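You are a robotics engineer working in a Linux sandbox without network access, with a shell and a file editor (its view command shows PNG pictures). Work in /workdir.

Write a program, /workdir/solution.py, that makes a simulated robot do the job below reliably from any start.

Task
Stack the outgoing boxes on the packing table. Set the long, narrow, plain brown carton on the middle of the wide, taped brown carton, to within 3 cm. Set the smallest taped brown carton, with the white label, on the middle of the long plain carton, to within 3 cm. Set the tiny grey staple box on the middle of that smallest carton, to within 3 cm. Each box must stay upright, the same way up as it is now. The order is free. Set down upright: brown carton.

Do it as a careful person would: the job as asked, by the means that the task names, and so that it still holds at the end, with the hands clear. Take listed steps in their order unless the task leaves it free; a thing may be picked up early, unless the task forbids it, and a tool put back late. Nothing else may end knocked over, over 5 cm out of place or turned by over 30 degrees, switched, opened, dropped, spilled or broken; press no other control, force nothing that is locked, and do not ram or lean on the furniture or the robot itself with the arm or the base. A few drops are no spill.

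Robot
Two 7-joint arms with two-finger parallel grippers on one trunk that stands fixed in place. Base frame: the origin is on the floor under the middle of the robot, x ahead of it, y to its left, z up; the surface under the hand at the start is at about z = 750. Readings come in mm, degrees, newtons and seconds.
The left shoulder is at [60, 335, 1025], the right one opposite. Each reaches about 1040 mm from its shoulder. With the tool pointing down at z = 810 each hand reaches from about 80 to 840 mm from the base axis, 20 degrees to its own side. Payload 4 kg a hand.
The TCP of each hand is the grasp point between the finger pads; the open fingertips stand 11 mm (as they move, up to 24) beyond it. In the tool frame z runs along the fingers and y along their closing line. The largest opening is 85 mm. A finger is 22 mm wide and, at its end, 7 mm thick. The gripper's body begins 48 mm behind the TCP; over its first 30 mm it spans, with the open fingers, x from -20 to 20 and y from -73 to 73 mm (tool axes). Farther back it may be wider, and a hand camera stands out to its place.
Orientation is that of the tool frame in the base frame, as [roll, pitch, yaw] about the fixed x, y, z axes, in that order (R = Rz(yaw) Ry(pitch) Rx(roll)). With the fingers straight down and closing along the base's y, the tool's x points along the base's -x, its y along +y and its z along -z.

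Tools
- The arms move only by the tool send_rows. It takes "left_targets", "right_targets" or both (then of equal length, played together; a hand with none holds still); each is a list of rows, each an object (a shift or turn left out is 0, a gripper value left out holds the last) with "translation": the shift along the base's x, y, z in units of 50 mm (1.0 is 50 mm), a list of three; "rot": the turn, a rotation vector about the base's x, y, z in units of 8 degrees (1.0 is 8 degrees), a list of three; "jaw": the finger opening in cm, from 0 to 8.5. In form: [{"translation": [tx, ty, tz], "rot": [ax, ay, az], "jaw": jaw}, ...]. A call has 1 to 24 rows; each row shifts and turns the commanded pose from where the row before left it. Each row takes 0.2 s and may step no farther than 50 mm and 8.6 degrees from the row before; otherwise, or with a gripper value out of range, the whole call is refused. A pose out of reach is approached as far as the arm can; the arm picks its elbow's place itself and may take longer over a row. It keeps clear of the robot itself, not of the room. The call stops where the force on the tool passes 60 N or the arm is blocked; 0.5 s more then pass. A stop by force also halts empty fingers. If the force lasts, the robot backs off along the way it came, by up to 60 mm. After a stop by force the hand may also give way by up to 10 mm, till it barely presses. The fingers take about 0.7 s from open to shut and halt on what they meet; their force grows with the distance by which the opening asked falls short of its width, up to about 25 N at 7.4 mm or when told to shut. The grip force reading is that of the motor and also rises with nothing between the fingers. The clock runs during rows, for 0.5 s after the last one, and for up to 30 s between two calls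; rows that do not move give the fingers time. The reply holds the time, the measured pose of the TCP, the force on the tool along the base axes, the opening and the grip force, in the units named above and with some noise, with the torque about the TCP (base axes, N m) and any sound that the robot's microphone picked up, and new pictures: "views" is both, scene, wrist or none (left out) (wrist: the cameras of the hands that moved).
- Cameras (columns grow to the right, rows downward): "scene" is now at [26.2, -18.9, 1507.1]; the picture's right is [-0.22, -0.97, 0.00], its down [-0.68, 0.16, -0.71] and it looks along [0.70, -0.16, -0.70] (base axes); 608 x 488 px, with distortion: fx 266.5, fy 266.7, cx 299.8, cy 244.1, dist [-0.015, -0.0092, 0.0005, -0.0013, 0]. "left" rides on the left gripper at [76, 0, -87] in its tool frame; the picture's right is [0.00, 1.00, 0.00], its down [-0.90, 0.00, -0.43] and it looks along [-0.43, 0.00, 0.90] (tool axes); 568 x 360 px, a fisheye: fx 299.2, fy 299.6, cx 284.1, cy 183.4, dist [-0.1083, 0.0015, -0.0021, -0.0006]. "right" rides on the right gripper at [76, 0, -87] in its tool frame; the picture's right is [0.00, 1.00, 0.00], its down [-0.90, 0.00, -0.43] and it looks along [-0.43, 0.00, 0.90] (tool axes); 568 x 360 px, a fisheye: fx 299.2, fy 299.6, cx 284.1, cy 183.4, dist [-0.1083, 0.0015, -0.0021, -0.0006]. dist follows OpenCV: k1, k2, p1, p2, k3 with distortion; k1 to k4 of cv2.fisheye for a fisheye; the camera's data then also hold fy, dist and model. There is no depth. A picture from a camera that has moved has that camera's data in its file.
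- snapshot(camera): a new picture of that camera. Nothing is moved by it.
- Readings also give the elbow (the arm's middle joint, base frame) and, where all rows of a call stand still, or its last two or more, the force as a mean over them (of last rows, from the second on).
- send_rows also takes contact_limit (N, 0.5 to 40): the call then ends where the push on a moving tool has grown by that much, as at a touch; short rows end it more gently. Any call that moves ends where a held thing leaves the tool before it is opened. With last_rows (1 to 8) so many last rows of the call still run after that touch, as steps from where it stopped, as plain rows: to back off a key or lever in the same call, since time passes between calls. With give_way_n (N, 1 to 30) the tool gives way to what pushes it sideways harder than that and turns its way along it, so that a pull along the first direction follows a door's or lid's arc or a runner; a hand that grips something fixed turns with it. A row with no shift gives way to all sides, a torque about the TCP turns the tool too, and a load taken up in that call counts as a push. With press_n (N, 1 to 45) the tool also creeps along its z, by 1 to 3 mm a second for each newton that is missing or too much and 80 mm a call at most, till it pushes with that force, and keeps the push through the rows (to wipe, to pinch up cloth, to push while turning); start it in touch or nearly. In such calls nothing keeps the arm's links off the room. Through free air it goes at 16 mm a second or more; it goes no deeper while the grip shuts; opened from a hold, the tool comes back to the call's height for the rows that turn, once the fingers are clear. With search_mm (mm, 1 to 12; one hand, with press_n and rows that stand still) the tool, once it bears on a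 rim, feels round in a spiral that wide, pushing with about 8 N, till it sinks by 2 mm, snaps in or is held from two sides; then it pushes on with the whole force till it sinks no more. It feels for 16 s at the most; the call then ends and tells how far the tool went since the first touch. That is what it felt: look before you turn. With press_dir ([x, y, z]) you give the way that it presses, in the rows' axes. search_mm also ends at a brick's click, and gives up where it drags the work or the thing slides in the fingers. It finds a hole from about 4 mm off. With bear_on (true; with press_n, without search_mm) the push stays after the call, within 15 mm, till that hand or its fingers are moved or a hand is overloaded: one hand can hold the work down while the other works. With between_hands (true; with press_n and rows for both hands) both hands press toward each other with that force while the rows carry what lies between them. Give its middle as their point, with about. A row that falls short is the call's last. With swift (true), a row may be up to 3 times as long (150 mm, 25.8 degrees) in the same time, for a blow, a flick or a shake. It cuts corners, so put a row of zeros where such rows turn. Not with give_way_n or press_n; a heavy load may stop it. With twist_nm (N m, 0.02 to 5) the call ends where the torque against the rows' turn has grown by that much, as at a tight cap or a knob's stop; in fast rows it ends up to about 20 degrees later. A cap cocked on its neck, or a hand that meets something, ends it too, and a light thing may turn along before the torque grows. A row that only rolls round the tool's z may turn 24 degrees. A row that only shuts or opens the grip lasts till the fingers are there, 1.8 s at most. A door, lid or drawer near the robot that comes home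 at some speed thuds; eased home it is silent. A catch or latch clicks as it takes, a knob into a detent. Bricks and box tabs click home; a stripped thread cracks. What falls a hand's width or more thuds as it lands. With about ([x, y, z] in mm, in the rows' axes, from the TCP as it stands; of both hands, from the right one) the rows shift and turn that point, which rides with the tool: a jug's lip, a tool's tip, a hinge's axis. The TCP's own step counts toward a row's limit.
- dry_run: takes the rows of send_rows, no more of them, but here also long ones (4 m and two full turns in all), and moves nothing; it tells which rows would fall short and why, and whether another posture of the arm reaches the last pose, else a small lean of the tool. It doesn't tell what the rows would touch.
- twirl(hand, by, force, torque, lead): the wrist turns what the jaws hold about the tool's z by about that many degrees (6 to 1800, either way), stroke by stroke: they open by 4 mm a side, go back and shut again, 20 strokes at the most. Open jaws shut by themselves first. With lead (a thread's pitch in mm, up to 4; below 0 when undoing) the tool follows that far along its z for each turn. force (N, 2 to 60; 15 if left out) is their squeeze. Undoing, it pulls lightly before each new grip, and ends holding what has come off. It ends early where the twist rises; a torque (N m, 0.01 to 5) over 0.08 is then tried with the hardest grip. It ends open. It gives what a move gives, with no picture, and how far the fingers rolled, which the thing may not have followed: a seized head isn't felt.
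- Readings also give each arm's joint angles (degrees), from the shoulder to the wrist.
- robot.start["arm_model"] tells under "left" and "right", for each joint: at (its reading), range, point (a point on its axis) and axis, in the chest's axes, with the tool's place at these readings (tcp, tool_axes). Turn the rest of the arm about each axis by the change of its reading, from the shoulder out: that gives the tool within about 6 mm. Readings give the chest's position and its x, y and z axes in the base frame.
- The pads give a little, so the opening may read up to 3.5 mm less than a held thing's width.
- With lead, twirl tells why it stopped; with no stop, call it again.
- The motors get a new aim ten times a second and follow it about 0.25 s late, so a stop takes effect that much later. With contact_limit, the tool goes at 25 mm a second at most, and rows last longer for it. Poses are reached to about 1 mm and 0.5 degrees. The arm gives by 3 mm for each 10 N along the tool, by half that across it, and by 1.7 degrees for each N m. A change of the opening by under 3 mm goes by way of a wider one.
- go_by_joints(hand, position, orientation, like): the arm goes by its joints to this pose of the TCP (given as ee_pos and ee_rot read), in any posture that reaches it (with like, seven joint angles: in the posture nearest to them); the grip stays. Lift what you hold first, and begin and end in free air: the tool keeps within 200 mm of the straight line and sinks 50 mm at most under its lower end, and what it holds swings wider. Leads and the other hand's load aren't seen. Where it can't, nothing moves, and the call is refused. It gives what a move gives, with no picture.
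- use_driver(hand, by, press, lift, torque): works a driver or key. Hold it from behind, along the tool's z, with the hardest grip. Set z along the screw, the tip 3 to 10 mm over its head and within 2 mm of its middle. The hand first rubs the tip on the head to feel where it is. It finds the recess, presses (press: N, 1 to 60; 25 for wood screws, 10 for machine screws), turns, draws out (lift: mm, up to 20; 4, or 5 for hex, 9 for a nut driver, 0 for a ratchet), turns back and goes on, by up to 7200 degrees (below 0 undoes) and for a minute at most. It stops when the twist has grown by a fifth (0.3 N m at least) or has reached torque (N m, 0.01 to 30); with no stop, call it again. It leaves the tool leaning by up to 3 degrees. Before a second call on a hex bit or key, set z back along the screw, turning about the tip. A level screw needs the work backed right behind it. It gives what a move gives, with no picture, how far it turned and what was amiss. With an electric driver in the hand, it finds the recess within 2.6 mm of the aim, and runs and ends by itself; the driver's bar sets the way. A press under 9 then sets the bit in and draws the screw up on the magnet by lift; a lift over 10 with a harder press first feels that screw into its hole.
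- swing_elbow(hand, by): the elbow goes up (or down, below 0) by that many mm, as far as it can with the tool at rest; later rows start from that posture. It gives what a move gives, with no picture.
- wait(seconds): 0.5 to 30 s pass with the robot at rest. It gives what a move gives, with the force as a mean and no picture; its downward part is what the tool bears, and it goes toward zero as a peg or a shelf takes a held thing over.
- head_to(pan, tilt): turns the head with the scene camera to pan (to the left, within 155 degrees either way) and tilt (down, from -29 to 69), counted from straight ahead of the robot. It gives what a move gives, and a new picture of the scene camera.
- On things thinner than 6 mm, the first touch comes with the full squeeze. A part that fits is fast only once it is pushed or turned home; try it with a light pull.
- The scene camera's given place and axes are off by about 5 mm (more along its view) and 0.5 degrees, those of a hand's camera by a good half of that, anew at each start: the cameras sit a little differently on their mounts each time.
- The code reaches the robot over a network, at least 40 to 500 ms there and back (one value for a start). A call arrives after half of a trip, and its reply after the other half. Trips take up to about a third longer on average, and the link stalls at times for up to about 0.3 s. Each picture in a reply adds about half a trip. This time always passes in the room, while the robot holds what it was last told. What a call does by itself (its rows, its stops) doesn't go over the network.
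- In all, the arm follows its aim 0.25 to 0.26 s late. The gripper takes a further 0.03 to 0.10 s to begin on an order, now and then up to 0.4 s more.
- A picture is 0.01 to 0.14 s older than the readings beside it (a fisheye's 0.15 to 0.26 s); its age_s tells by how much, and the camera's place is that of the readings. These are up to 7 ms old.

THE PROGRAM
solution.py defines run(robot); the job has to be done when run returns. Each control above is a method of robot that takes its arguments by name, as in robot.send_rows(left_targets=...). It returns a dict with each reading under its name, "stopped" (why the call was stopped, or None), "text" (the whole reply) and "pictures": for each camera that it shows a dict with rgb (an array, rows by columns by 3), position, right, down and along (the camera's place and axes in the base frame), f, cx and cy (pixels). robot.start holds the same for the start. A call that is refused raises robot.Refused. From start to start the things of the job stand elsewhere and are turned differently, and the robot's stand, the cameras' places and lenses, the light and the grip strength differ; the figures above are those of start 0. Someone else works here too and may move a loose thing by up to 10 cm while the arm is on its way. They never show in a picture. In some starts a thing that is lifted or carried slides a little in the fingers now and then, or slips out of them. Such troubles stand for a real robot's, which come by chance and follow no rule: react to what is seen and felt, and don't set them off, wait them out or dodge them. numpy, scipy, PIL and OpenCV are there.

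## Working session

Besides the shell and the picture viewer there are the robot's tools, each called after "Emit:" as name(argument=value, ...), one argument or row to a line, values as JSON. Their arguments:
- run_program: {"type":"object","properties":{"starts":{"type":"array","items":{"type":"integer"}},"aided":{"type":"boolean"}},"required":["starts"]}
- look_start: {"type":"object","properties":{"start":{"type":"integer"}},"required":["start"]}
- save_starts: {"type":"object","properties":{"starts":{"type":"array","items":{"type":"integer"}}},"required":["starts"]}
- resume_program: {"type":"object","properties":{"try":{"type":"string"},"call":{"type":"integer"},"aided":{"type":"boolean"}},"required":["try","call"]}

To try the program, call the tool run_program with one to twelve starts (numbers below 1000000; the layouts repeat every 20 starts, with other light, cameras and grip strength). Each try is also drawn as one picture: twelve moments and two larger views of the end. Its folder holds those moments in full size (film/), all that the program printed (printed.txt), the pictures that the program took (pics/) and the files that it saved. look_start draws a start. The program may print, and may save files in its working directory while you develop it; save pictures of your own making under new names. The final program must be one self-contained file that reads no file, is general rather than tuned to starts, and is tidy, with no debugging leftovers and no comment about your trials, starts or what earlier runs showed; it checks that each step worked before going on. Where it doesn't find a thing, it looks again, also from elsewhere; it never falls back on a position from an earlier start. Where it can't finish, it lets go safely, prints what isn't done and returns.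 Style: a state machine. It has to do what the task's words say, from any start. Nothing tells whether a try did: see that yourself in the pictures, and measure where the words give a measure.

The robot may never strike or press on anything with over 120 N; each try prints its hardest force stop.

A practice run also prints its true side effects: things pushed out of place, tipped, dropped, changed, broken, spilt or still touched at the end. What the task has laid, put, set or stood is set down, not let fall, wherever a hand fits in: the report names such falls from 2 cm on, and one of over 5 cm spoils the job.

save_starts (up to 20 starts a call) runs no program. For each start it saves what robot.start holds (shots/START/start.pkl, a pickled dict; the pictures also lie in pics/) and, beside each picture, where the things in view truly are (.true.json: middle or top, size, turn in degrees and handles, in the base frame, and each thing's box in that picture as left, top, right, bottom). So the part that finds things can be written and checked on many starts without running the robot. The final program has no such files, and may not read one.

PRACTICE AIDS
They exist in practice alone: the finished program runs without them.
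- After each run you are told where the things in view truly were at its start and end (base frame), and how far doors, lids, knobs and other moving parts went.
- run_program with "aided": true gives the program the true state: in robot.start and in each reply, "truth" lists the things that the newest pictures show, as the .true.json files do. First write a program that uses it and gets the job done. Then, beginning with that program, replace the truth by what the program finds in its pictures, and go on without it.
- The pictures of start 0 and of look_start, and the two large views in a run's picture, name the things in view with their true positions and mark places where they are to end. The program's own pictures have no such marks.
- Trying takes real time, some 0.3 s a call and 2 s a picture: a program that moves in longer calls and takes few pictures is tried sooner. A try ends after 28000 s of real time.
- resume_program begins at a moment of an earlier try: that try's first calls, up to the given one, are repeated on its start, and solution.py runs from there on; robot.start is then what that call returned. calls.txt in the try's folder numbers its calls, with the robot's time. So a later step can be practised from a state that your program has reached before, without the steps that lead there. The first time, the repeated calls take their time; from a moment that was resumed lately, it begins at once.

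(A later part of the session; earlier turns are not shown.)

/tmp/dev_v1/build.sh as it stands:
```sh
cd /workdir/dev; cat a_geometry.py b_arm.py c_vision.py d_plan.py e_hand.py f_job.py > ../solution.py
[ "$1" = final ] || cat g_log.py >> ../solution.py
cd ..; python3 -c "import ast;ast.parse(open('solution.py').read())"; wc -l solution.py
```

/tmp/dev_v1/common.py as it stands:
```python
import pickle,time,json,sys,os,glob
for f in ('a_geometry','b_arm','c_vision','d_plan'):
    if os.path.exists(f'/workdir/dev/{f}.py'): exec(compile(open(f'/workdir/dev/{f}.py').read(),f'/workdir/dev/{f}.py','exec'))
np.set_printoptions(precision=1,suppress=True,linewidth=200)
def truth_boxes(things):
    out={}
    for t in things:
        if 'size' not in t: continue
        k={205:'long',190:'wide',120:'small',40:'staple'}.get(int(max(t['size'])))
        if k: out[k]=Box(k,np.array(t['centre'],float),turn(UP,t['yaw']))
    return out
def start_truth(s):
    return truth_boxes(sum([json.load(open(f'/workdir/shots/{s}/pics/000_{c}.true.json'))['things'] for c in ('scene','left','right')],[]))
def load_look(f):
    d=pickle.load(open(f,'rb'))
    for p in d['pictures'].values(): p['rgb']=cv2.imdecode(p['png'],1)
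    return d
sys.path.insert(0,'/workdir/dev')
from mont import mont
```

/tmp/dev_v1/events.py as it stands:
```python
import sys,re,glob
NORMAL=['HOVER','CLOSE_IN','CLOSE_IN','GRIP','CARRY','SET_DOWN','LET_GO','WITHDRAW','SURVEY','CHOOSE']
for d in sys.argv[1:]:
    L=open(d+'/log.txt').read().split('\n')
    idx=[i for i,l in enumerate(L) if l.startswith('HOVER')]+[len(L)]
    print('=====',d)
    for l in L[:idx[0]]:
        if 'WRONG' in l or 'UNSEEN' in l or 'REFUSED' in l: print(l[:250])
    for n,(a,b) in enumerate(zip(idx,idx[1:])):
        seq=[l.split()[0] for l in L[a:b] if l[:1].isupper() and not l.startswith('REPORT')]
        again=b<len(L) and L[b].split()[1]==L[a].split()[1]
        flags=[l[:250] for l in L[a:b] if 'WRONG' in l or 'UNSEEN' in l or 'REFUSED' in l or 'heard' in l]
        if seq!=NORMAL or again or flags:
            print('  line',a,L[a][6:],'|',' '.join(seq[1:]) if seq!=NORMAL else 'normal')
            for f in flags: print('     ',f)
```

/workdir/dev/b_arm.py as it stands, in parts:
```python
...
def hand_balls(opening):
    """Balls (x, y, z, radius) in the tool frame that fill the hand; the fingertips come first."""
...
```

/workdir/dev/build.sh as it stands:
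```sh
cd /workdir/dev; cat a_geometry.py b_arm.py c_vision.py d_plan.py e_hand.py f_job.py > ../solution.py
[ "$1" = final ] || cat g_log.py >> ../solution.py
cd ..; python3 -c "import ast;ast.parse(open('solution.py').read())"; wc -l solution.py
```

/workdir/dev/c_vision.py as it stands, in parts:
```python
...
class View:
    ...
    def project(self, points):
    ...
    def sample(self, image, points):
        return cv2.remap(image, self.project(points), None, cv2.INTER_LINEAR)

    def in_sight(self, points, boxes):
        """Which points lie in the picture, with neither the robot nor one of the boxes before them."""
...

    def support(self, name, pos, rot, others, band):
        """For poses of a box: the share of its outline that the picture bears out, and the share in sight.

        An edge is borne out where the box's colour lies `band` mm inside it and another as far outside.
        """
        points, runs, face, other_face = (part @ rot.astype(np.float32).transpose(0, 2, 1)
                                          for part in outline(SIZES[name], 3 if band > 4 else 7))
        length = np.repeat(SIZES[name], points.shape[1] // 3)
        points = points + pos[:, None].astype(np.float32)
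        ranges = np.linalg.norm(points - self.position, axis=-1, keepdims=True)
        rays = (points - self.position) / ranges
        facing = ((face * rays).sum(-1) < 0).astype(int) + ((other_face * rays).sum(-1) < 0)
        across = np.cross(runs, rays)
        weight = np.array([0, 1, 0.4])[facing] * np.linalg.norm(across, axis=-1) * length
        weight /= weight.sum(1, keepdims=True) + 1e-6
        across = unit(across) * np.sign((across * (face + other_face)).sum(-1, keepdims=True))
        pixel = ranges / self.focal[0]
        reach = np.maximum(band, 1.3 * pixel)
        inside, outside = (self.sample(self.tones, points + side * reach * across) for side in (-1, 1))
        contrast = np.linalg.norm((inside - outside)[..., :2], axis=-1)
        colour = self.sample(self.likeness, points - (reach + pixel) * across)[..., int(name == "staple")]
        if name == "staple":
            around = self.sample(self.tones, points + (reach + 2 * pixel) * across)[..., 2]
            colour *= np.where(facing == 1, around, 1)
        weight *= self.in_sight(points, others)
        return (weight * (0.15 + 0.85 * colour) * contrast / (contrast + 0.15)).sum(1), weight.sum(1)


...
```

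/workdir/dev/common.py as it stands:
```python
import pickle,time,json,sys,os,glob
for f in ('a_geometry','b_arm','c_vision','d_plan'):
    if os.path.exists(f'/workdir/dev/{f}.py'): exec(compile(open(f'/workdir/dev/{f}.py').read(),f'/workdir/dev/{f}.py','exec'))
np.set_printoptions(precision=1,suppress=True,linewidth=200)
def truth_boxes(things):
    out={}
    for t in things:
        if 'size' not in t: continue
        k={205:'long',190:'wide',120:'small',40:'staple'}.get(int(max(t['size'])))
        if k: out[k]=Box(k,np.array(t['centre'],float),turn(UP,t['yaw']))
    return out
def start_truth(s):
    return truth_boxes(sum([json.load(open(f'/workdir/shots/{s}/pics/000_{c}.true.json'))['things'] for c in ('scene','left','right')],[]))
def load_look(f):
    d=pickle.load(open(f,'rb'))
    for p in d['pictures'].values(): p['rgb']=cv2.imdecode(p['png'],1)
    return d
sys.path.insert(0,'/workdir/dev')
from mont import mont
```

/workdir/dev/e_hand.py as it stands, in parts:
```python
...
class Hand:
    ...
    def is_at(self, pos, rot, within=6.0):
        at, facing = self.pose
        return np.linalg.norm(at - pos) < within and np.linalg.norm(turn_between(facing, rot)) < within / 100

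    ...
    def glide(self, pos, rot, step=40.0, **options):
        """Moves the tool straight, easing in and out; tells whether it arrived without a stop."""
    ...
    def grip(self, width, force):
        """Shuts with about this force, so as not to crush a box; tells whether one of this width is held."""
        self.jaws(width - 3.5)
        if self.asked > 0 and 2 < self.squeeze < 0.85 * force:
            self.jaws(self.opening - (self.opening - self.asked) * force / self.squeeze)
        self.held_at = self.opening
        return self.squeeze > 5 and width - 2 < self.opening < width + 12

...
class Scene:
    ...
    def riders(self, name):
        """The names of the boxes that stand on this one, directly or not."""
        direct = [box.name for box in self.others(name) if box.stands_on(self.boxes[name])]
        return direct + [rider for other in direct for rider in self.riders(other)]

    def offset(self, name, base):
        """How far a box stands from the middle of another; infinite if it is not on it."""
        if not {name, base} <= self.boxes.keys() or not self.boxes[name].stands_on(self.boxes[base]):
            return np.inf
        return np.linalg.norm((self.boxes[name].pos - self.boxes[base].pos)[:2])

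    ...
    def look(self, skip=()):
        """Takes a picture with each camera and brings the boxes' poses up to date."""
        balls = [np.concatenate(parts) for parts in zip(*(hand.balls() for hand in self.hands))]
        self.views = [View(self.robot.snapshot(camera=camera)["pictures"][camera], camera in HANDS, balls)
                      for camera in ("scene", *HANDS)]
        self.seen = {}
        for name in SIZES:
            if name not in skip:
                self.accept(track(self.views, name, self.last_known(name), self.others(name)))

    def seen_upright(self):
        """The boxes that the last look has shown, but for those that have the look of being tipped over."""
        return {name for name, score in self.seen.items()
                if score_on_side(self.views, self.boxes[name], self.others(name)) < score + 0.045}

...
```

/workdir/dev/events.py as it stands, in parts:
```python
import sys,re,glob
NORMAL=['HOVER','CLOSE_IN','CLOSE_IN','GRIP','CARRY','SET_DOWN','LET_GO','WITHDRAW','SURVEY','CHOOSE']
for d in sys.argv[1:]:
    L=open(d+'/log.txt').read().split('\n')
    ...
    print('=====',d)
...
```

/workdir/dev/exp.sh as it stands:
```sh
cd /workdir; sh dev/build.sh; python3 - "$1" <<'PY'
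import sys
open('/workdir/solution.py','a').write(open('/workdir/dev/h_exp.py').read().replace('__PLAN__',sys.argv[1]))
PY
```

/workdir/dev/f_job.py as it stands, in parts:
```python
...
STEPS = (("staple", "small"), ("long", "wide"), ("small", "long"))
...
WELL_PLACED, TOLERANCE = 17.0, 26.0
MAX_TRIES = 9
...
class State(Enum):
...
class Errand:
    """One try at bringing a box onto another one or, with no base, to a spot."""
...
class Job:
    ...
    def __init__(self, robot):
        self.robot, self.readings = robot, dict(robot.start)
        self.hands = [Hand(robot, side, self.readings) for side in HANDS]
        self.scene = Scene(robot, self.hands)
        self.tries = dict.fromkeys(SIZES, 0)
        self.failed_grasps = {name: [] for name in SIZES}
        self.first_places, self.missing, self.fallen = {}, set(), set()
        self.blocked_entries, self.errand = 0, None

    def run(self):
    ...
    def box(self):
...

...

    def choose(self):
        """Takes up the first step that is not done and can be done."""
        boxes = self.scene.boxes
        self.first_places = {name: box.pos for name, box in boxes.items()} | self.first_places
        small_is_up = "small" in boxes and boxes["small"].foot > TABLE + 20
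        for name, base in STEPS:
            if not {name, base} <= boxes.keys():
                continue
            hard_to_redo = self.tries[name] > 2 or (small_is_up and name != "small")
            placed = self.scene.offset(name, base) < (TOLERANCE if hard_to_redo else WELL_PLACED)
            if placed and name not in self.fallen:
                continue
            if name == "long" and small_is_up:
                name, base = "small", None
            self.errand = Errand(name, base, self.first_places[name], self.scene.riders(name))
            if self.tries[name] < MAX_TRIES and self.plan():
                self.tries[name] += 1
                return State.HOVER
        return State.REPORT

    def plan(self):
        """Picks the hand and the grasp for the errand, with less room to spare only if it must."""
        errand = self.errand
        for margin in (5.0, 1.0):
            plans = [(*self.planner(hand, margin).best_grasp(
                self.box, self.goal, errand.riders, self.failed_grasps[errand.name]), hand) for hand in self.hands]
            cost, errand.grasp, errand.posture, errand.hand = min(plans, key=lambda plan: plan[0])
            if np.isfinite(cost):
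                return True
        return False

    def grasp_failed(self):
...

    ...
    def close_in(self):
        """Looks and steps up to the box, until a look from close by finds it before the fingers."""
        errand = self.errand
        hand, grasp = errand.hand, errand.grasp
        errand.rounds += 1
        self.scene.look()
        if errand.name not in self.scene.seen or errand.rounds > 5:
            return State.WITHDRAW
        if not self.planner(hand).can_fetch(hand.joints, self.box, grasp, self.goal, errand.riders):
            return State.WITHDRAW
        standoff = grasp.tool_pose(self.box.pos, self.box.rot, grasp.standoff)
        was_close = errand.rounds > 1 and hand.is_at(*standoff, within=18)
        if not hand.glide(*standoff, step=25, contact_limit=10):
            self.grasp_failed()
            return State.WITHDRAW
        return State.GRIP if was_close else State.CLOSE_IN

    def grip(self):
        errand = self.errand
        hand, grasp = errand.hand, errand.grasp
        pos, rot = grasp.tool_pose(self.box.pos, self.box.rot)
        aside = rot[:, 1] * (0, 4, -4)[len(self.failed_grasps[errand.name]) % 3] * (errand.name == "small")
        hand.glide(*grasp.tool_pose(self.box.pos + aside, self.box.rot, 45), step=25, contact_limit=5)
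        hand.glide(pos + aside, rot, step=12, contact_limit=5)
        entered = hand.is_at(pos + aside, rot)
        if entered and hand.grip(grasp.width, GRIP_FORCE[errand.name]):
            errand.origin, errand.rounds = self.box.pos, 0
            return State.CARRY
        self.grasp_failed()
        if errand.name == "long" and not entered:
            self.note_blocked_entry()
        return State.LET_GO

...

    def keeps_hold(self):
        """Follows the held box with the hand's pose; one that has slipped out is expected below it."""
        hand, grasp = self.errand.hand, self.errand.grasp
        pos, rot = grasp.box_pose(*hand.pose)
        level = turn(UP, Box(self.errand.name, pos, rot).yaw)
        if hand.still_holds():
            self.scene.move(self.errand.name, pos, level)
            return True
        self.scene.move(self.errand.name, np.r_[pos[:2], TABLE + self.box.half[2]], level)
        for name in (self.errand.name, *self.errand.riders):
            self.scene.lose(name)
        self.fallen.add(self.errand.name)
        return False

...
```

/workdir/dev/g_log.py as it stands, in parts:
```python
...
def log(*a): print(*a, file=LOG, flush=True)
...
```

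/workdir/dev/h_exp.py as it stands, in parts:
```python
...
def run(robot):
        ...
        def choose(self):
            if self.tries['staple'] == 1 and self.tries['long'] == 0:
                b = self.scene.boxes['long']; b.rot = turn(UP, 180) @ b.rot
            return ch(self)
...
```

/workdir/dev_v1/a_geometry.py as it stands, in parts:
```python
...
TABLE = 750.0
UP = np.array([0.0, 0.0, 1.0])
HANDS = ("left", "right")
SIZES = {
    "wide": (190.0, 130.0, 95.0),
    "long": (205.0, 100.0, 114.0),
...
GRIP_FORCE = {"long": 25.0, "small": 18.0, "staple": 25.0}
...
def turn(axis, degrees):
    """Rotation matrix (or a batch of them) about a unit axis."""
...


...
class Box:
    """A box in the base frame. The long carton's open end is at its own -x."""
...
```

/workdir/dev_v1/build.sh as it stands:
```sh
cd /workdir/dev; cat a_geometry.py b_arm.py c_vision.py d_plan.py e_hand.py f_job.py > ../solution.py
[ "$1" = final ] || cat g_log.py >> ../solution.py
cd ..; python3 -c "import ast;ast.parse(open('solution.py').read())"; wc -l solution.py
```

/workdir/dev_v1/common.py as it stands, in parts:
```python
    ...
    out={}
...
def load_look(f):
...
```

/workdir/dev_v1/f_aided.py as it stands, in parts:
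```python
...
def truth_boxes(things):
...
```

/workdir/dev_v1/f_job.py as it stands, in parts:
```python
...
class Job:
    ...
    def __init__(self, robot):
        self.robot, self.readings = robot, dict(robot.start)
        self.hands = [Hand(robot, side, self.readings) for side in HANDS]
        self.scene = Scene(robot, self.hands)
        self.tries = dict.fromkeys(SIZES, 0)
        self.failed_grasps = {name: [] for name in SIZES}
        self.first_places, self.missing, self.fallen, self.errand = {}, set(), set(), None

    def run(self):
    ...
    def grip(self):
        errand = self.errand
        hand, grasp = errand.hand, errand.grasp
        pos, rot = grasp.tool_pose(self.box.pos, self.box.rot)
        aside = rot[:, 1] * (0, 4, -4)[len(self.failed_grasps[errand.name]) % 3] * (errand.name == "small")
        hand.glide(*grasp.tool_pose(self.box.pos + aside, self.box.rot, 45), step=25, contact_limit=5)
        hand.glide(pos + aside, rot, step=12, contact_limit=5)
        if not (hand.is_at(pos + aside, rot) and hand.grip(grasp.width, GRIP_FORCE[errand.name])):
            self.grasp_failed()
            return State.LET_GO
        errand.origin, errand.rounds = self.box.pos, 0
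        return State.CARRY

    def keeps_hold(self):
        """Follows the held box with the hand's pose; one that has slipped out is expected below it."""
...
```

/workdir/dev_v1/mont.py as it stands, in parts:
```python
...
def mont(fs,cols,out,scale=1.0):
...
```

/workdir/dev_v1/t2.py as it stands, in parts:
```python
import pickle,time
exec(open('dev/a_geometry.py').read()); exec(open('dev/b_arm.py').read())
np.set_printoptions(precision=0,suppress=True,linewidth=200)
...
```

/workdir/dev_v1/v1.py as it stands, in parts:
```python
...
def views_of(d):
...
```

```bash
cd /workdir; cat > dev/v11.py <<'EOF'
exec(open('dev/v1.py').read().split("if __name__")[0])
for run in sys.argv[1:]:
    st=''; prev=None; L=open(run+'/log.txt').read().split('\n'); out=[]
    for i,l in enumerate(L):
        if l.startswith('HOVER'): side=l.split()[3]
        if l.startswith('CLOSE_IN long') and any(x.startswith('GRIP') for x in L[i+1:i+5]):
            d=load_look(run+'/look_%s.pkl'%L[i+1].split()[1]); v=views_of(d)[side]; b=Box('long',*d['belief']['long']); T=truth_boxes(d['truth'])
            g=np.mgrid[0:1,-0.6:0.61:0.15,-0.6:0.61:0.15].reshape(3,-1).T
            face=((g+[-1,0,0])*b.half)@b.rot.T+b.pos
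            s=v.sample(v.tones,face[None])[0]; ok=v.in_sight(face[None],())[0]
            s=s[ok] if ok.any() else np.full((1,3),np.nan)
            out.append('%s n%d med %.2f lo %.2f hi %.2f'%('open' if b.rot[:,0]@T['long'].rot[:,0]>0 else 'CLOSED',ok.sum(),*np.percentile(s[:,0],[50,10,90])))
    print(run[5:],' | '.join(out))
EOF
python3 dev/v11.py runs/015_start10 runs/015_start19 runs/013_* runs/011_* runs/010_* runs/009_* | cut -c1-260
```

```text
015_start10 CLOSED n79 med -0.81 lo -0.92 hi -0.76 | CLOSED n79 med -0.76 lo -0.87 hi -0.72 | CLOSED n79 med -0.79 lo -0.89 hi -0.73 | CLOSED n77 med -0.73 lo -0.81 hi -0.71 | CLOSED n77 med -0.74 lo -0.84 hi -0.71 | CLOSED n76 med -0.70 lo -0.78 hi -0.68 | CL
015_start19 CLOSED n79 med -0.76 lo -0.86 hi -0.72 | CLOSED n79 med -0.73 lo -0.81 hi -0.70 | CLOSED n79 med -0.74 lo -0.85 hi -0.69 | CLOSED n77 med -0.74 lo -0.82 hi -0.72 | CLOSED n76 med -0.67 lo -0.74 hi -0.65 | CLOSED n76 med -0.71 lo -0.80 hi -0.68 | CL
013_start212 open n77 med -1.73 lo -2.17 hi -1.04
013_start213 open n77 med -1.73 lo -2.09 hi -1.08
013_start214 open n79 med -1.56 lo -1.95 hi -1.12
013_start215 open n79 med -1.74 lo -2.22 hi -1.11
013_start216 open n79 med -2.00 lo -2.36 hi -1.31
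013_start217 open n77 med -1.75 lo -2.07 hi -1.16
013_start218 open n78 med -1.77 lo -2.06 hi -1.22
013_start219 open n79 med -1.94 lo -2.21 hi -1.14
013_start220 open n77 med -1.75 lo -2.06 hi -1.19
013_start221 open n77 med -1.70 lo -2.02 hi -1.15
013_start222 open n77 med -1.76 lo -2.20 hi -1.19
013_start223 open n77 med -1.75 lo -2.04 hi -1.18
011_start23 open n77 med -1.78 lo -2.12 hi -1.24
011_start26 open n79 med -1.58 lo -1.93 hi -1.17
011_start27 open n77 med -1.73 lo -2.14 hi -1.02
011_start28 open n77 med -1.79 lo -2.16 hi -1.26
011_start29 open n77 med -1.75 lo -2.04 hi -1.17
011_start33 open n78 med -1.71 lo -2.14 hi -1.16
011_start34 open n78 med -1.56 lo -1.94 hi -1.14
011_start35 open n78 med -1.67 lo -2.13 hi -1.00
011_start36 open n78 med -1.69 lo -2.03 hi -1.19 | open n77 med -1.67 lo -2.09 hi -1.16
011_start37 open n77 med -1.71 lo -2.14 hi -1.14 | open n76 med -1.61 lo -2.07 hi -0.99
011_start39 open n79 med -1.64 lo -2.02 hi -1.19 | open n80 med -1.60 lo -2.06 hi -1.18
011_start54 open n79 med -1.65 lo -2.02 hi -1.16
010_start1 open n78 med -1.79 lo -2.14 hi -1.16
010_start10 open n79 med -1.72 lo -2.09 hi -1.23
010_start12 open n77 med -1.71 lo -2.08 hi -1.00
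010_start14 open n79 med -1.64 lo -2.10 hi -1.09
010_start17 open n77 med -1.72 lo -2.13 hi -1.09
010_start19 open n79 med -1.62 lo -2.07 hi -1.11 | open n79 med -1.67 lo -2.10 hi -1.07 | open n77 med -1.78 lo -2.22 hi -1.21
010_start2 open n77 med -1.75 lo -2.09 hi -1.22
010_start4 open n77 med -1.73 lo -2.05 hi -1.13 | open n79 med -1.55 lo -1.97 hi -1.06
010_start5 open n78 med -1.65 lo -1.99 hi -1.08
010_start7 open n77 med -1.77 lo -2.14 hi -1.12
010_start8 open n78 med -1.79 lo -2.28 hi -1.25
010_start9 open n76 med -1.75 lo -2.19 hi -1.10
009_start0 open n77 med -1.72 lo -2.06 hi -1.16 | open n79 med -1.89 lo -2.25 hi -1.09
009_start12 open n78 med -1.70 lo -2.08 hi -1.01
009_start14 open n80 med -1.63 lo -2.07 hi -1.06 | open n79 med -1.77 lo -2.21 hi -1.14
009_start15 open n79 med -1.69 lo -2.04 hi -1.20 | open n77 med -1.75 lo -2.16 hi -1.23
009_start16 open n79 med -1.67 lo -2.13 hi -1.10
009_start17 open n79 med -1.90 lo -2.21 hi -1.13
009_start18 open n78 med -1.74 lo -2.07 hi -1.15
009_start19 open n79 med -1.62 lo -2.02 hi -1.10
009_start3 open n78 med -1.75 lo -2.13 hi -1.07
009_start6 open n79 med -1.58 lo -2.00 hi -1.10
009_start7 open n77 med -1.76 lo -2.18 hi -1.11
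009_start9 open n77 med -1.76 lo -2.18 hi -1.10
```

```bash
cd /workdir; cat > dev/edit.py <<'EOF'
def edit(p,*pairs):
    s=open(p).read()
    for a,b in pairs:
        assert s.count(a)==1,(p,a,s.count(a)); s=s.replace(a,b)
    open(p,'w').write(s)
EOF
python3 - <<'EOF'
exec(open('dev/edit.py').read())
edit('dev/c_vision.py',
('''    def support(self, name''','''    def shows_closed_end(self, box):
        """Whether the end of a box at its own -x is evenly lit, with no inside that deepens into shadow."""
        end = (np.mgrid[-1:0, -0.6:0.7:0.15, -0.6:0.7:0.15].reshape(3, 1, -1).T * box.half) @ box.rot.T + box.pos
        light = self.sample(self.tones, end)[self.in_sight(end, ()), 0]
        return len(light) > 20 and np.ptp(np.percentile(light, (10, 90))) < 0.35

    def support(self, name'''))
s=open('dev/f_job.py').read()
old_choose=s[s.index("    def choose(self):"):s.index("    def plan(self):")]
old_grip=s[s.index("        entered = hand.is_at"):s.index("    def keeps_hold")]
edit('dev/f_job.py',
(old_choose,'''    def choose(self):
        """Takes up the first step that is not done and can be done."""
        boxes = self.scene.boxes
        self.first_places = {name: box.pos for name, box in boxes.items()} | self.first_places
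        small_is_up = "small" in boxes and boxes["small"].foot > TABLE + 20
        for name, base in STEPS:
            hard_to_redo = self.tries[name] > 2 or (small_is_up and name != "small")
            placed = self.scene.offset(name, base) < (TOLERANCE if hard_to_redo else WELL_PLACED)
            if (placed and name not in self.fallen) or not self.is_ready(name, base):
                continue
            if name == "long" and small_is_up:
                name, base = "small", None
            self.errand = Errand(name, base, self.first_places[name], self.scene.riders(name))
            if self.is_ready(name, base) and self.plan():
                self.tries[name] += 1
                return State.HOVER
        return State.REPORT

    def is_ready(self, name, base):
        """Whether a step has tries left, its boxes are found, and the stack below it is sound."""
        found = {name, base} - {None} <= self.scene.boxes.keys()
        sound = base != "long" or self.scene.offset("long", "wide") < TOLERANCE
        return found and sound and self.tries[name] < MAX_TRIES

'''),
(old_grip,'''        if not (hand.is_at(pos + aside, rot) and hand.grip(grasp.width, GRIP_FORCE[errand.name])):
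            self.grasp_failed()
            return State.LET_GO
        errand.origin, errand.rounds = self.box.pos, 0
        return State.CARRY

'''),
("        self.first_places, self.missing, self.fallen = {}, set(), set()\n        self.blocked_entries, self.errand = 0, None\n",
"        self.first_places, self.missing, self.fallen, self.errand = {}, set(), set(), None\n"),
('''        if not hand.glide(*standoff, step=25, contact_limit=10):''','''        if was_close and errand.name == "long" and self.scene.view_from(hand).shows_closed_end(self.box):
            self.box.rot = turn(UP, 180) @ self.box.rot
            return State.WITHDRAW
        if not hand.glide(*standoff, step=25, contact_limit=10):'''))
edit('dev/e_hand.py',
('''    def seen_upright(self):''','''    def view_from(self, hand):
        return self.views[CAMERAS.index(hand.side)]

    def seen_upright(self):'''),
('''for camera in ("scene", *HANDS)]''','''for camera in CAMERAS]'''))
edit('dev/a_geometry.py',('''HANDS = ("left", "right")\n''','''HANDS = ("left", "right")\nCAMERAS = ("scene", *HANDS)\n'''))
edit('dev/h_exp.py',("if self.tries['staple'] == 1 and self.tries['long'] == 0:","if self.scene.offset('staple', 'small') < 17 and self.tries['long'] == 0:"))
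EOF
sed -n '/^CARRY small/,$p' runs/015_start9/log.txt | grep -v " send \| go_b " | sed 's/| wi [^|]*| lo [^|]*//' | cut -c1-140 | head -60; sed -n '/^CARRY staple/,$p' runs/015_start7/log.txt | head -12 | cut -c1-120
```

```text
CARRY small 
      true small [ 511. -272. 1032.  -90.    0.]
      true staple [ 510. -272. 1071.  -21.    0.]
      true small [ 531.  -80. 1032.  -90.    0.]
      true staple [ 530.  -79. 1071.  -21.    0.]
      true small [ 667.  -94.  785. -176.   90.]
      true staple [ 581. -257.  770. -154.   90.]
LET_GO small 
   look 13 | sm [537.  14. 989.] y90 q0.42 s5 WRONG265 | st [ 583. -251.  759.] y-34 q0.49 s21 e13  cpu 6.5
WITHDRAW small 
SURVEY small 
   look 14 | sm [528.  11. 989.] y92 q0.34 s13 WRONG265 | st [ 583. -250.  759.] y-53 q0.43 s11 e13  cpu 6.0
   upright cpu 5.2 TIPPED staple
LOOK_ELSEWHERE small 
   look 15 | sm [525.  12. 989.] y90 q0.35 s9 WRONG270 | st [ 586. -255.  759.] y-52 q0.37 s14 e13  cpu 8.5
   upright cpu 6.3 TIPPED staple
   look 16 | sm [523.  18. 989.] y96 q0.22 s36 UNSEEN | st [ 583. -258.  759.] y-52 q0.40 s12 e13  cpu 7.9
   upright cpu 3.0 TIPPED staple
   look 17 | sm [673. -98. 780.] y2 q0.46 s8 e9 | st [ 586. -259.  759.] y-77 q0.50 s7 e12  cpu 7.8
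   upright cpu 5.0 TIPPED small TIPPED staple
   look 18 | sm [672. -95. 780.] y5 q0.43 s12 e9 | st [ 586. -256.  759.] y-52 q0.41 s12 e12  cpu 5.1
   upright cpu 6.8 TIPPED staple
   look 19 | sm [671. -91. 780.] y3 q0.41 s14 e9 | st [ 584. -251.  759.] y-52 q0.44 s11 e13  cpu 4.6
   upright cpu 7.1 TIPPED small TIPPED staple
   look 20 | sm [673. -98. 780.] y4 q0.47 s9 e9 | st [ 590. -260.  759.] y-38 q0.38 s12 e15  cpu 5.2
   upright cpu 5.8 TIPPED small TIPPED staple
CHOOSE small 
HOVER small small->long right pointing [0.17, 0.01, -0.98] closing [0.03, -1.0, 0.0]
CLOSE_IN small 
   look 21 | sm [667. -91. 780.] y4 q0.45 s8 e9 | st [ 582. -262.  759.] y-55 q0.43 s10 e12  cpu 4.1
CLOSE_IN small 
   look 22 | sm [666. -89. 780.] y4 q0.46 s5 e7 | st [ 582. -251.  759.] y-33 q0.47 s20 e13  cpu 4.9
GRIP small 
LET_GO small 
   look 23 | sm [667. -88. 780.] y3 q0.40 s7 e6 | st [ 579. -255.  759.] y-31 q0.54 s14 e11  cpu 5.6
WITHDRAW small 
SURVEY small 
   look 24 | sm [672. -91. 780.] y4 q0.43 s12 e6 | st [ 584. -251.  759.] y-53 q0.45 s10 e13  cpu 4.6
   upright cpu 5.6 TIPPED staple
LOOK_ELSEWHERE small 
   look 25 | sm [672. -94. 780.] y4 q0.41 s12 e6 | st [ 586. -255.  759.] y-53 q0.37 s14 e13  cpu 5.9
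   upright cpu 6.0 TIPPED small TIPPED staple
   look 26 | sm [668. -86. 780.] y3 q0.47 s8 e6 | st [ 583. -259.  759.] y-50 q0.40 s12 e13  cpu 5.7
   upright cpu 5.9 TIPPED small TIPPED staple
   look 27 | sm [673. -96. 780.] y3 q0.45 s8 e9 | st [ 586. -259.  759.] y-77 q0.50 s7 e12  cpu 4.0
   upright cpu 4.3 TIPPED small TIPPED staple
   look 28 | sm [672. -92. 780.] y4 q0.43 s12 e9 | st [ 586. -255.  759.] y-52 q0.41 s12 e12  cpu 4.9
   upright cpu 6.9 TIPPED staple
   look 29 | sm [673. -91. 780.] y5 q0.43 s13 e9 | st [ 584. -251.  759.] y-53 q0.45 s10 e13  cpu 5.7
   upright cpu 6.7 TIPPED small TIPPED staple
   look 30 | sm [673. -96. 780.] y4 q0.47 s9 e9 | st [ 590. -261.  759.] y-39 q0.38 s12 e15  cpu 6.5
   upright cpu 6.7 TIPPED small TIPPED staple
CHOOSE small 
HOVER small small->long right pointing [0.17, 0.01, -0.98] closing [0.06, -1.0, 0.0]
CLOSE_IN small 
   look 31 | sm [667. -87. 780.] y3 q0.45 s8 e7 | st [ 582. -261.  759.] y-52 q0.43 s10 e12  cpu 4.3
CLOSE_IN small 
   look 32 | sm [658. -94. 780.] y3 q0.43 s6 e10 | st [ 577. -258.  759.] y-31 q0.55 s13 e12  cpu 3.1
GRIP small 
LET_GO small 
CARRY staple 
    78.1 send l [731.6, -26.0, 867.9] [0.6, 0.0, 0.1] 30.0 23.6  
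      true staple [735. -34. 847. 110.   0.]
    80.6 send l [637.4, -173.1, 869.1] [0.5, 0.0, -0.5] 30.0 23.2  
      true staple [ 641. -181.  848.  110.    0.]
    82.7 send l [519.3, -173.9, 868.5] [0.0, -0.2, 1.6] 30.0 23.5  
      true staple [ 522. -182.  843.  110.    1.]
    84.3 send l [519.4, -173.8, 868.3] [0.5, 0.5, 0.5] 62.3 0.1  
      true staple [ 584. -155.  759.   61.  180.]
LET_GO staple 
    85.4 send l [519.4, -173.8, 868.3] [0.7, 0.0, -0.3] 62.3 0.0  
    87.5 send l [509.6, -147.6, 926.3] [0.1, 0.5, -0.1] 62.3 0.1  
```

```bash
cd /workdir; sh dev/exp.sh "{10:('flip',),19:('flip',),6:('flip',),2:('park',[0,34,0]),0:('blind','long',0,99)}"
```

```text
1161 solution.py
```

Emit:
run_program(
  starts=[310,319,306,302,300,314,334,317,337,309,315,313],
  aided=true,
)

```text
start 310: the program ran to its end; ended at 329 s after 113 calls; force stops 0; side effects: none; picture: runs/016_start310/film.png
truly, at the start (base frame, mm): open carton middle [512.0, 433.0, 807.0], turned -90.0 degrees; labelled carton middle [543.0, -20.0, 797.0], turned 18.0 degrees; labelled carton middle [513.0, -211.0, 780.0], turned -90.0 degrees; staple box middle [712.0, 45.0, 759.0], turned -166.0 degrees
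truly, at the end (base frame, mm): open carton middle [540.0, -24.0, 902.0], turned -105.0 degrees; labelled carton middle [543.0, -20.0, 797.0], turned 18.0 degrees; labelled carton middle [538.0, -33.0, 989.0], turned -90.0 degrees; staple box middle [536.0, -33.0, 1028.0], turned -165.0 degrees
experiment flip []
Done: the boxes are stacked.
stapleR longR longL smallR ['2', '3', '9']

start 319: the program ran to its end; ended at 298 s after 117 calls; force stops 0; side effects: none; picture: runs/016_start319/film.png
truly, at the start (base frame, mm): open carton middle [571.0, 451.0, 807.0], turned -90.0 degrees; labelled carton middle [609.0, -8.0, 797.0], turned 171.0 degrees; labelled carton middle [464.0, -243.0, 780.0], turned -90.0 degrees; staple box middle [785.0, -91.0, 759.0], turned -31.0 degrees
truly, at the end (base frame, mm): open carton middle [613.0, -6.0, 902.0], turned -104.0 degrees; labelled carton middle [609.0, -8.0, 797.0], turned 171.0 degrees; labelled carton middle [613.0, -6.0, 989.0], turned -120.0 degrees; staple box middle [614.0, -4.0, 1028.0], turned -50.0 degrees
experiment flip []
Done: the boxes are stacked.
stapleR longR longL smallR ['2', '4', '2']

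start 306: the program ran to its end; ended at 293 s after 112 calls; force stops 0; side effects: none; picture: runs/016_start306/film.png
truly, at the start (base frame, mm): open carton middle [638.0, 416.0, 807.0], turned -90.0 degrees; labelled carton middle [563.0, 62.0, 797.0], turned -130.0 degrees; labelled carton middle [508.0, -347.0, 780.0], turned -90.0 degrees; staple box middle [776.0, -144.0, 759.0], turned 28.0 degrees
truly, at the end (base frame, mm): open carton middle [568.0, 66.0, 902.0], turned -90.0 degrees; labelled carton middle [563.0, 62.0, 797.0], turned -130.0 degrees; labelled carton middle [572.0, 64.0, 989.0], turned -90.0 degrees; staple box middle [570.0, 65.0, 1028.0], turned 28.0 degrees
experiment flip []
Done: the boxes are stacked.
stapleR longL longL smallR ['1', '5', '2']

start 302: the program ran to its end; ended at 541 s after 194 calls; force stops 0; side effects: none; picture: runs/016_start302/film.png
truly, at the start (base frame, mm): open carton middle [566.0, 186.0, 807.0], turned -90.0 degrees; labelled carton middle [524.0, -81.0, 797.0], turned 90.0 degrees; labelled carton middle [491.0, -269.0, 780.0], turned -90.0 degrees; staple box middle [852.0, -52.0, 759.0], turned 154.0 degrees
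truly, at the end (base frame, mm): open carton middle [529.0, -78.0, 902.0], turned -90.0 degrees; labelled carton middle [524.0, -81.0, 797.0], turned 90.0 degrees; labelled carton middle [531.0, -80.0, 989.0], turned -90.0 degrees; staple box middle [532.0, -80.0, 1028.0], turned 153.0 degrees
experiment park [[0, 34, 0]]
Done: the boxes are stacked.
stapleL longL smallR smallR longL smallR ['2', '1', '3']

start 300: the program ran to its end; ended at 341 s after 88 calls; force stops 0; side effects: none; picture: runs/016_start300/film.png
truly, at the start (base frame, mm): open carton middle [441.0, 166.0, 807.0], turned -90.0 degrees; labelled carton middle [581.0, -61.0, 797.0], turned 99.0 degrees; labelled carton middle [445.0, -218.0, 780.0], turned -90.0 degrees; staple box middle [814.0, -188.0, 759.0], turned 177.0 degrees
truly, at the end (base frame, mm): open carton middle [441.0, 166.0, 807.0], turned -90.0 degrees; labelled carton middle [581.0, -61.0, 797.0], turned 99.0 degrees; labelled carton middle [445.0, -218.0, 780.0], turned -90.0 degrees; staple box middle [444.0, -219.0, 819.0], turned 176.0 degrees
truly, parts that move: tape roll turns from 0 (shut) to 360 (open) degrees: 0 at the start, 0 to 0 on the way, 0 at the end
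experiment blind ['long', 0, 99]
The long carton was not found standing upright.
Not done: the long carton is not on the middle of the wide carton.
Not done: the small carton is not on the middle of the long carton.
elsewhere stapleR elsewhere ['5', 'inf', 'inf']

start 314: the program ran to its end; ended at 264 s after 104 calls; force stops 0; side effects: none; picture: runs/016_start314/film.png
truly, at the start (base frame, mm): open carton middle [625.0, 386.0, 807.0], turned -90.0 degrees; labelled carton middle [673.0, -98.0, 797.0], turned -172.0 degrees; labelled carton middle [557.0, -306.0, 780.0], turned -90.0 degrees; staple box middle [854.0, -33.0, 759.0], turned -150.0 degrees
truly, at the end (base frame, mm): open carton middle [679.0, -97.0, 902.0], turned -92.0 degrees; labelled carton middle [673.0, -98.0, 797.0], turned -172.0 degrees; labelled carton middle [683.0, -93.0, 989.0], turned -134.0 degrees; staple box middle [689.0, -99.0, 1028.0], turned -172.0 degrees
experiment none []
Done: the boxes are stacked.
stapleL longL smallR ['10', '2', '12']

start 334: the program ran to its end; ended at 348 s after 121 calls; force stops 0; side effects: none; picture: runs/016_start334/film.png
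truly, at the start (base frame, mm): open carton middle [625.0, 386.0, 807.0], turned -90.0 degrees; labelled carton middle [673.0, -98.0, 797.0], turned -172.0 degrees; labelled carton middle [557.0, -306.0, 780.0], turned -90.0 degrees; staple box middle [854.0, -33.0, 759.0], turned -150.0 degrees
truly, at the end (base frame, mm): open carton middle [675.0, -95.0, 902.0], turned -90.0 degrees; labelled carton middle [673.0, -98.0, 797.0], turned -172.0 degrees; labelled carton middle [678.0, -99.0, 989.0], turned -120.0 degrees; staple box middle [677.0, -101.0, 1028.0], turned -159.0 degrees
experiment none []
Done: the boxes are stacked.
stapleR stapleL longL smallR ['2', '7', '4']

start 317: the program ran to its end; ended at 350 s after 124 calls; force stops 0; side effects: none; picture: runs/016_start317/film.png
truly, at the start (base frame, mm): open carton middle [479.0, 140.0, 807.0], turned -90.0 degrees; labelled carton middle [618.0, -171.0, 797.0], turned -167.0 degrees; labelled carton middle [587.0, -379.0, 780.0], turned -90.0 degrees; staple box middle [771.0, -131.0, 759.0], turned 27.0 degrees
truly, at the end (base frame, mm): open carton middle [616.0, -171.0, 902.0], turned -90.0 degrees; labelled carton middle [618.0, -171.0, 797.0], turned -167.0 degrees; labelled carton middle [615.0, -175.0, 989.0], turned -89.0 degrees; staple box middle [615.0, -173.0, 1028.0], turned 30.0 degrees
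experiment none []
Done: the boxes are stacked.
stapleR longL smallR smallR ['8', '3', '5']

start 337: the program ran to its end; ended at 250 s after 99 calls; force stops 0; side effects: none; picture: runs/016_start337/film.png
truly, at the start (base frame, mm): open carton middle [479.0, 140.0, 807.0], turned -90.0 degrees; labelled carton middle [618.0, -171.0, 797.0], turned -167.0 degrees; labelled carton middle [587.0, -379.0, 780.0], turned -90.0 degrees; staple box middle [771.0, -131.0, 759.0], turned 27.0 degrees
truly, at the end (base frame, mm): open carton middle [622.0, -171.0, 902.0], turned -90.0 degrees; labelled carton middle [618.0, -171.0, 797.0], turned -167.0 degrees; labelled carton middle [625.0, -172.0, 989.0], turned -90.0 degrees; staple box middle [625.0, -172.0, 1028.0], turned 26.0 degrees
experiment none []
Done: the boxes are stacked.
stapleR longL smallR ['9', '2', '5']

start 309: the program ran to its end; ended at 274 s after 99 calls; force stops 0; side effects: none; picture: runs/016_start309/film.png
truly, at the start (base frame, mm): open carton middle [484.0, 321.0, 807.0], turned -90.0 degrees; labelled carton middle [538.0, 57.0, 797.0], turned 91.0 degrees; labelled carton middle [510.0, -272.0, 780.0], turned -90.0 degrees; staple box middle [663.0, 10.0, 759.0], turned -21.0 degrees; marker pen middle [660.0, -350.0, 759.0], turned -70.0 degrees
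truly, at the end (base frame, mm): open carton middle [537.0, 58.0, 902.0], turned -90.0 degrees; labelled carton middle [538.0, 57.0, 797.0], turned 91.0 degrees; labelled carton middle [540.0, 49.0, 989.0], turned -105.0 degrees; staple box middle [539.0, 48.0, 1028.0], turned -26.0 degrees
experiment none []
Done: the boxes are stacked.
stapleR longL smallR ['1', '7', '9']

start 315: the program ran to its end; ended at 289 s after 99 calls; force stops 0; side effects: none; picture: runs/016_start315/film.png
truly, at the start (base frame, mm): open carton middle [482.0, 391.0, 807.0], turned -90.0 degrees; labelled carton middle [639.0, -11.0, 797.0], turned -7.0 degrees; labelled carton middle [461.0, -131.0, 780.0], turned -90.0 degrees; staple box middle [824.0, -95.0, 759.0], turned -116.0 degrees
truly, at the end (base frame, mm): open carton middle [639.0, -12.0, 902.0], turned -90.0 degrees; labelled carton middle [639.0, -11.0, 797.0], turned -7.0 degrees; labelled carton middle [640.0, -9.0, 989.0], turned -105.0 degrees; staple box middle [635.0, -14.0, 1028.0], turned -132.0 degrees
experiment none []
Done: the boxes are stacked.
stapleR longL smallR ['4', '3', '1']

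start 313: the program ran to its end; ended at 260 s after 99 calls; force stops 0; side effects: none; picture: runs/016_start313/film.png
truly, at the start (base frame, mm): open carton middle [557.0, 382.0, 807.0], turned -90.0 degrees; labelled carton middle [633.0, -54.0, 797.0], turned 177.0 degrees; labelled carton middle [440.0, -146.0, 780.0], turned -90.0 degrees; staple box middle [735.0, 92.0, 759.0], turned 54.0 degrees
truly, at the end (base frame, mm): open carton middle [634.0, -51.0, 902.0], turned -90.0 degrees; labelled carton middle [633.0, -54.0, 797.0], turned 177.0 degrees; labelled carton middle [633.0, -50.0, 989.0], turned -104.0 degrees; staple box middle [631.0, -49.0, 1028.0], turned 39.0 degrees
experiment none []
Done: the boxes are stacked.
stapleL longL smallR ['3', '5', '1']
```

```bash
cd /workdir; python3 dev/events.py runs/016_* | cut -c1-220; echo; sed -n '/^HOVER/,$p' runs/016_start334/log.txt | sed 's/| lo [^|]*| sm [^|]*//' | cut -c1-170 | head -34
```

```text
===== runs/016_start300
  line 33 staple staple->small right pointing [0.26, -0.01, -0.97] closing [-0.05, -1.0, 0.0] | CLOSE_IN CLOSE_IN GRIP CARRY SET_DOWN LET_GO WITHDRAW SURVEY LOOK_ELSEWHERE CHOOSE
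===== runs/016_start302
  line 84 small small->long right pointing [0.0, 0.0, -1.0] closing [-1.0, 0.0, 0.0] | normal
===== runs/016_start306
  line 48 long long->wide left pointing [0.64, 0.77, 0.0] closing [0.0, 0.0, 1.0] | CLOSE_IN CLOSE_IN WITHDRAW SURVEY CHOOSE
===== runs/016_start309
===== runs/016_start310
  line 50 long long->wide right pointing [0.5, 0.86, 0.0] closing [0.0, 0.0, -1.0] | CLOSE_IN CLOSE_IN WITHDRAW SURVEY CHOOSE
===== runs/016_start313
===== runs/016_start314
  line 12 staple staple->small left pointing [0.3, -0.81, -0.5] closing [-0.94, -0.34, 0.0] | normal
         look 03 | wi [681. -90. 798.] y8 q0.61 s9 e7 | lo [637. 402. 807.] y-91 q0.55 s15 WRONG20 | sm [ 560. -302.  780.] y92 q0.41 s14 e5  cpu 2.1
         look 04 | wi [681. -90. 798.] y8 q0.61 s7 e7 | lo [638. 404. 807.] y-91 q0.55 s15 WRONG20 | sm [ 560. -304.  780.] y90 q0.48 s5 e4 | st [ 570. -305.  819.] y54 q0.55 s4 e5  cpu 3.0
  line 50 long long->wide left pointing [0.5, -0.86, 0.0] closing [0.0, 0.0, 1.0] | CLOSE_IN CLOSE_IN GRIP CARRY CARRY SET_DOWN LET_GO WITHDRAW SURVEY CHOOSE
===== runs/016_start315
===== runs/016_start317
  line 83 small small->long right pointing [0.0, 0.0, -1.0] closing [-1.0, -0.0, 0.0] | CLOSE_IN CLOSE_IN GRIP CARRY LET_GO WITHDRAW SURVEY CHOOSE
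===== runs/016_start319
  line 51 long long->wide right pointing [0.5, 0.86, 0.0] closing [0.0, 0.0, -1.0] | CLOSE_IN CLOSE_IN CLOSE_IN WITHDRAW SURVEY CHOOSE
         look 08 | wi [618. -12. 798.] y171 q0.55 s9 e6 | lo [541. 534. 807.] y89 q0.64 s9 e3 | sm [ 473. -254.  780.] y90 q0.49 s27 e5 | st [ 467. -242.  819.] y160 q0.00 s99 UNSEEN  cpu 5.5
===== runs/016_start334
  line 12 staple staple->small right pointing [0.4, 0.14, -0.91] closing [0.34, -0.94, 0.0] | CLOSE_IN CLOSE_IN GRIP LET_GO WITHDRAW SURVEY CHOOSE
===== runs/016_start337

HOVER staple staple->small right pointing [0.4, 0.14, -0.91] closing [0.34, -0.94, 0.0]
    37.5 go_b r [798.6, -50.6, 974.5] [0.2, -1.0, -1.0] 85.2 0.1  
    38.7 send r [798.4, -50.7, 974.0] [-0.5, -0.5, 0.0] 62.3 0.0  
CLOSE_IN staple 
   look 01 | wi [ 677. -100.  798.] y8 q0.55 s8 e5 | st [854. -32. 759.] y31 q0.54 s5 e1  cpu 4.9
    51.8 send r [823.1, -42.0, 838.9] [0.6, -0.9, -0.3] 62.3 0.0  
CLOSE_IN staple 
   look 02 | wi [ 677. -100.  798.] y8 q0.52 s10 e5 | st [854. -33. 759.] y29 q0.56 s4 e0  cpu 4.4
    59.6 send r [822.7, -43.8, 838.6] [0.7, -1.3, -0.4] 62.3 0.0  
GRIP staple 
    61.4 send r [830.3, -40.3, 820.1] [0.5, 0.8, -0.2] 62.0 0.0  
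    64.0 send r [843.9, -35.7, 791.5] [0.3, -0.2, 0.1] 62.4 0.0 stopped in row 5 (right hand): the force on the tool changed by as much as was asked; the commanded pose n
LET_GO staple 
    65.0 send r [842.6, -35.8, 791.4] [-1.6, -1.0, 2.9] 62.4 0.0  
    67.2 send r [815.0, -46.2, 849.6] [0.1, -1.1, -0.6] 62.4 0.1  
   look 03 | wi [ 678. -100.  798.] y8 q0.52 s10 e5 | st [854. -33. 759.] y30 q0.57 s4 e0  cpu 3.5
WITHDRAW staple 
    74.3 send r [792.6, -53.6, 974.2] [0.6, -0.7, -0.2] 62.4 0.0  
    80.2 go_b r [440.0, -390.6, 1199.9] [0.6, -0.1, 0.5] 62.4 0.0  
SURVEY staple 
   look 04 | wi [676. -95. 798.] y9 q0.58 s6 e5 | st [854. -31. 759.] y30 q0.57 s8 e0  cpu 3.1
   upright cpu 6.3
CHOOSE staple 
HOVER staple staple->small left pointing [0.27, -0.82, -0.5] closing [-0.95, -0.31, 0.0]
    97.0 go_b l [821.6, 65.6, 973.5] [-0.2, 0.3, -0.4] 85.3 0.1  
    98.2 send l [821.7, 66.0, 974.6] [0.2, -0.5, 0.5] 62.4 0.1  
CLOSE_IN staple 
   look 05 | wi [675. -95. 798.] y9 q0.61 s6 e3 | st [856. -33. 759.] y29 q0.57 s5 e0  cpu 3.7
   111.5 send l [834.0, 31.3, 807.0] [-0.4, 0.0, 0.2] 62.4 0.1  
CLOSE_IN staple 
   look 06 | wi [676. -95. 798.] y9 q0.63 s6 e3 | st [855. -33. 759.] y29 q0.61 s4 e0  cpu 3.1
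   118.0 send l [834.0, 31.4, 807.2] [0.5, 0.1, 0.4] 62.4 0.1  
GRIP staple 
   119.7 send l [836.5, 14.8, 796.9] [0.0, -0.5, 0.3] 62.4 0.1  
```

```bash
cd /workdir; cat > dev/handshow.py <<'EOF'
exec(open('dev/v1.py').read().split("if __name__")[0])
ims=[]
for a in sys.argv[1:]:
    f,c,h=a.split(':'); d=load_look(f); v=views_of(d)[c]
    pos=np.array(d[h+'_ee_pos']); R=Rotation.from_euler('xyz',d[h+'_ee_rot'],degrees=True).as_matrix()
    u=v.project((pos-110*R[:,2])[None,None])[0,0]; dist=np.linalg.norm(pos-110*R[:,2]-v.position); k=600/(340/dist*v.focal[0])
    M=np.float32([[k,0,300-k*u[0]],[0,k,300-k*u[1]]])
    big=cv2.warpAffine(d['pictures'][c]['rgb'][...,::-1].copy(),M,(600,600),flags=cv2.INTER_CUBIC)
    big=(255*(big/255)**0.6).astype(np.uint8); ims.append(big.copy())
    for x,y,z,r in hand_balls(d[h+'_opening']):
        p=pos+R@[x,y,z]; q=v.project(p[None,None])[0,0]*k+M[:,2]
        cv2.circle(big,tuple(int(t) for t in q),int(r/np.linalg.norm(p-v.position)*v.focal[0]*k),(0,255,0),1,cv2.LINE_AA)
    q=v.project((pos+R@[-55,0,-85])[None,None])[0,0]*k+M[:,2]; cv2.circle(big,tuple(int(t) for t in q),4,(0,0,255),-1)
    ims.append(big)
mont(ims,2,'pics/w.png')
EOF
python3 dev/handshow.py runs/016_start334/look_02.pkl:left:right runs/016_start334/look_10.pkl:scene:left
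```

```text
(no output)
```

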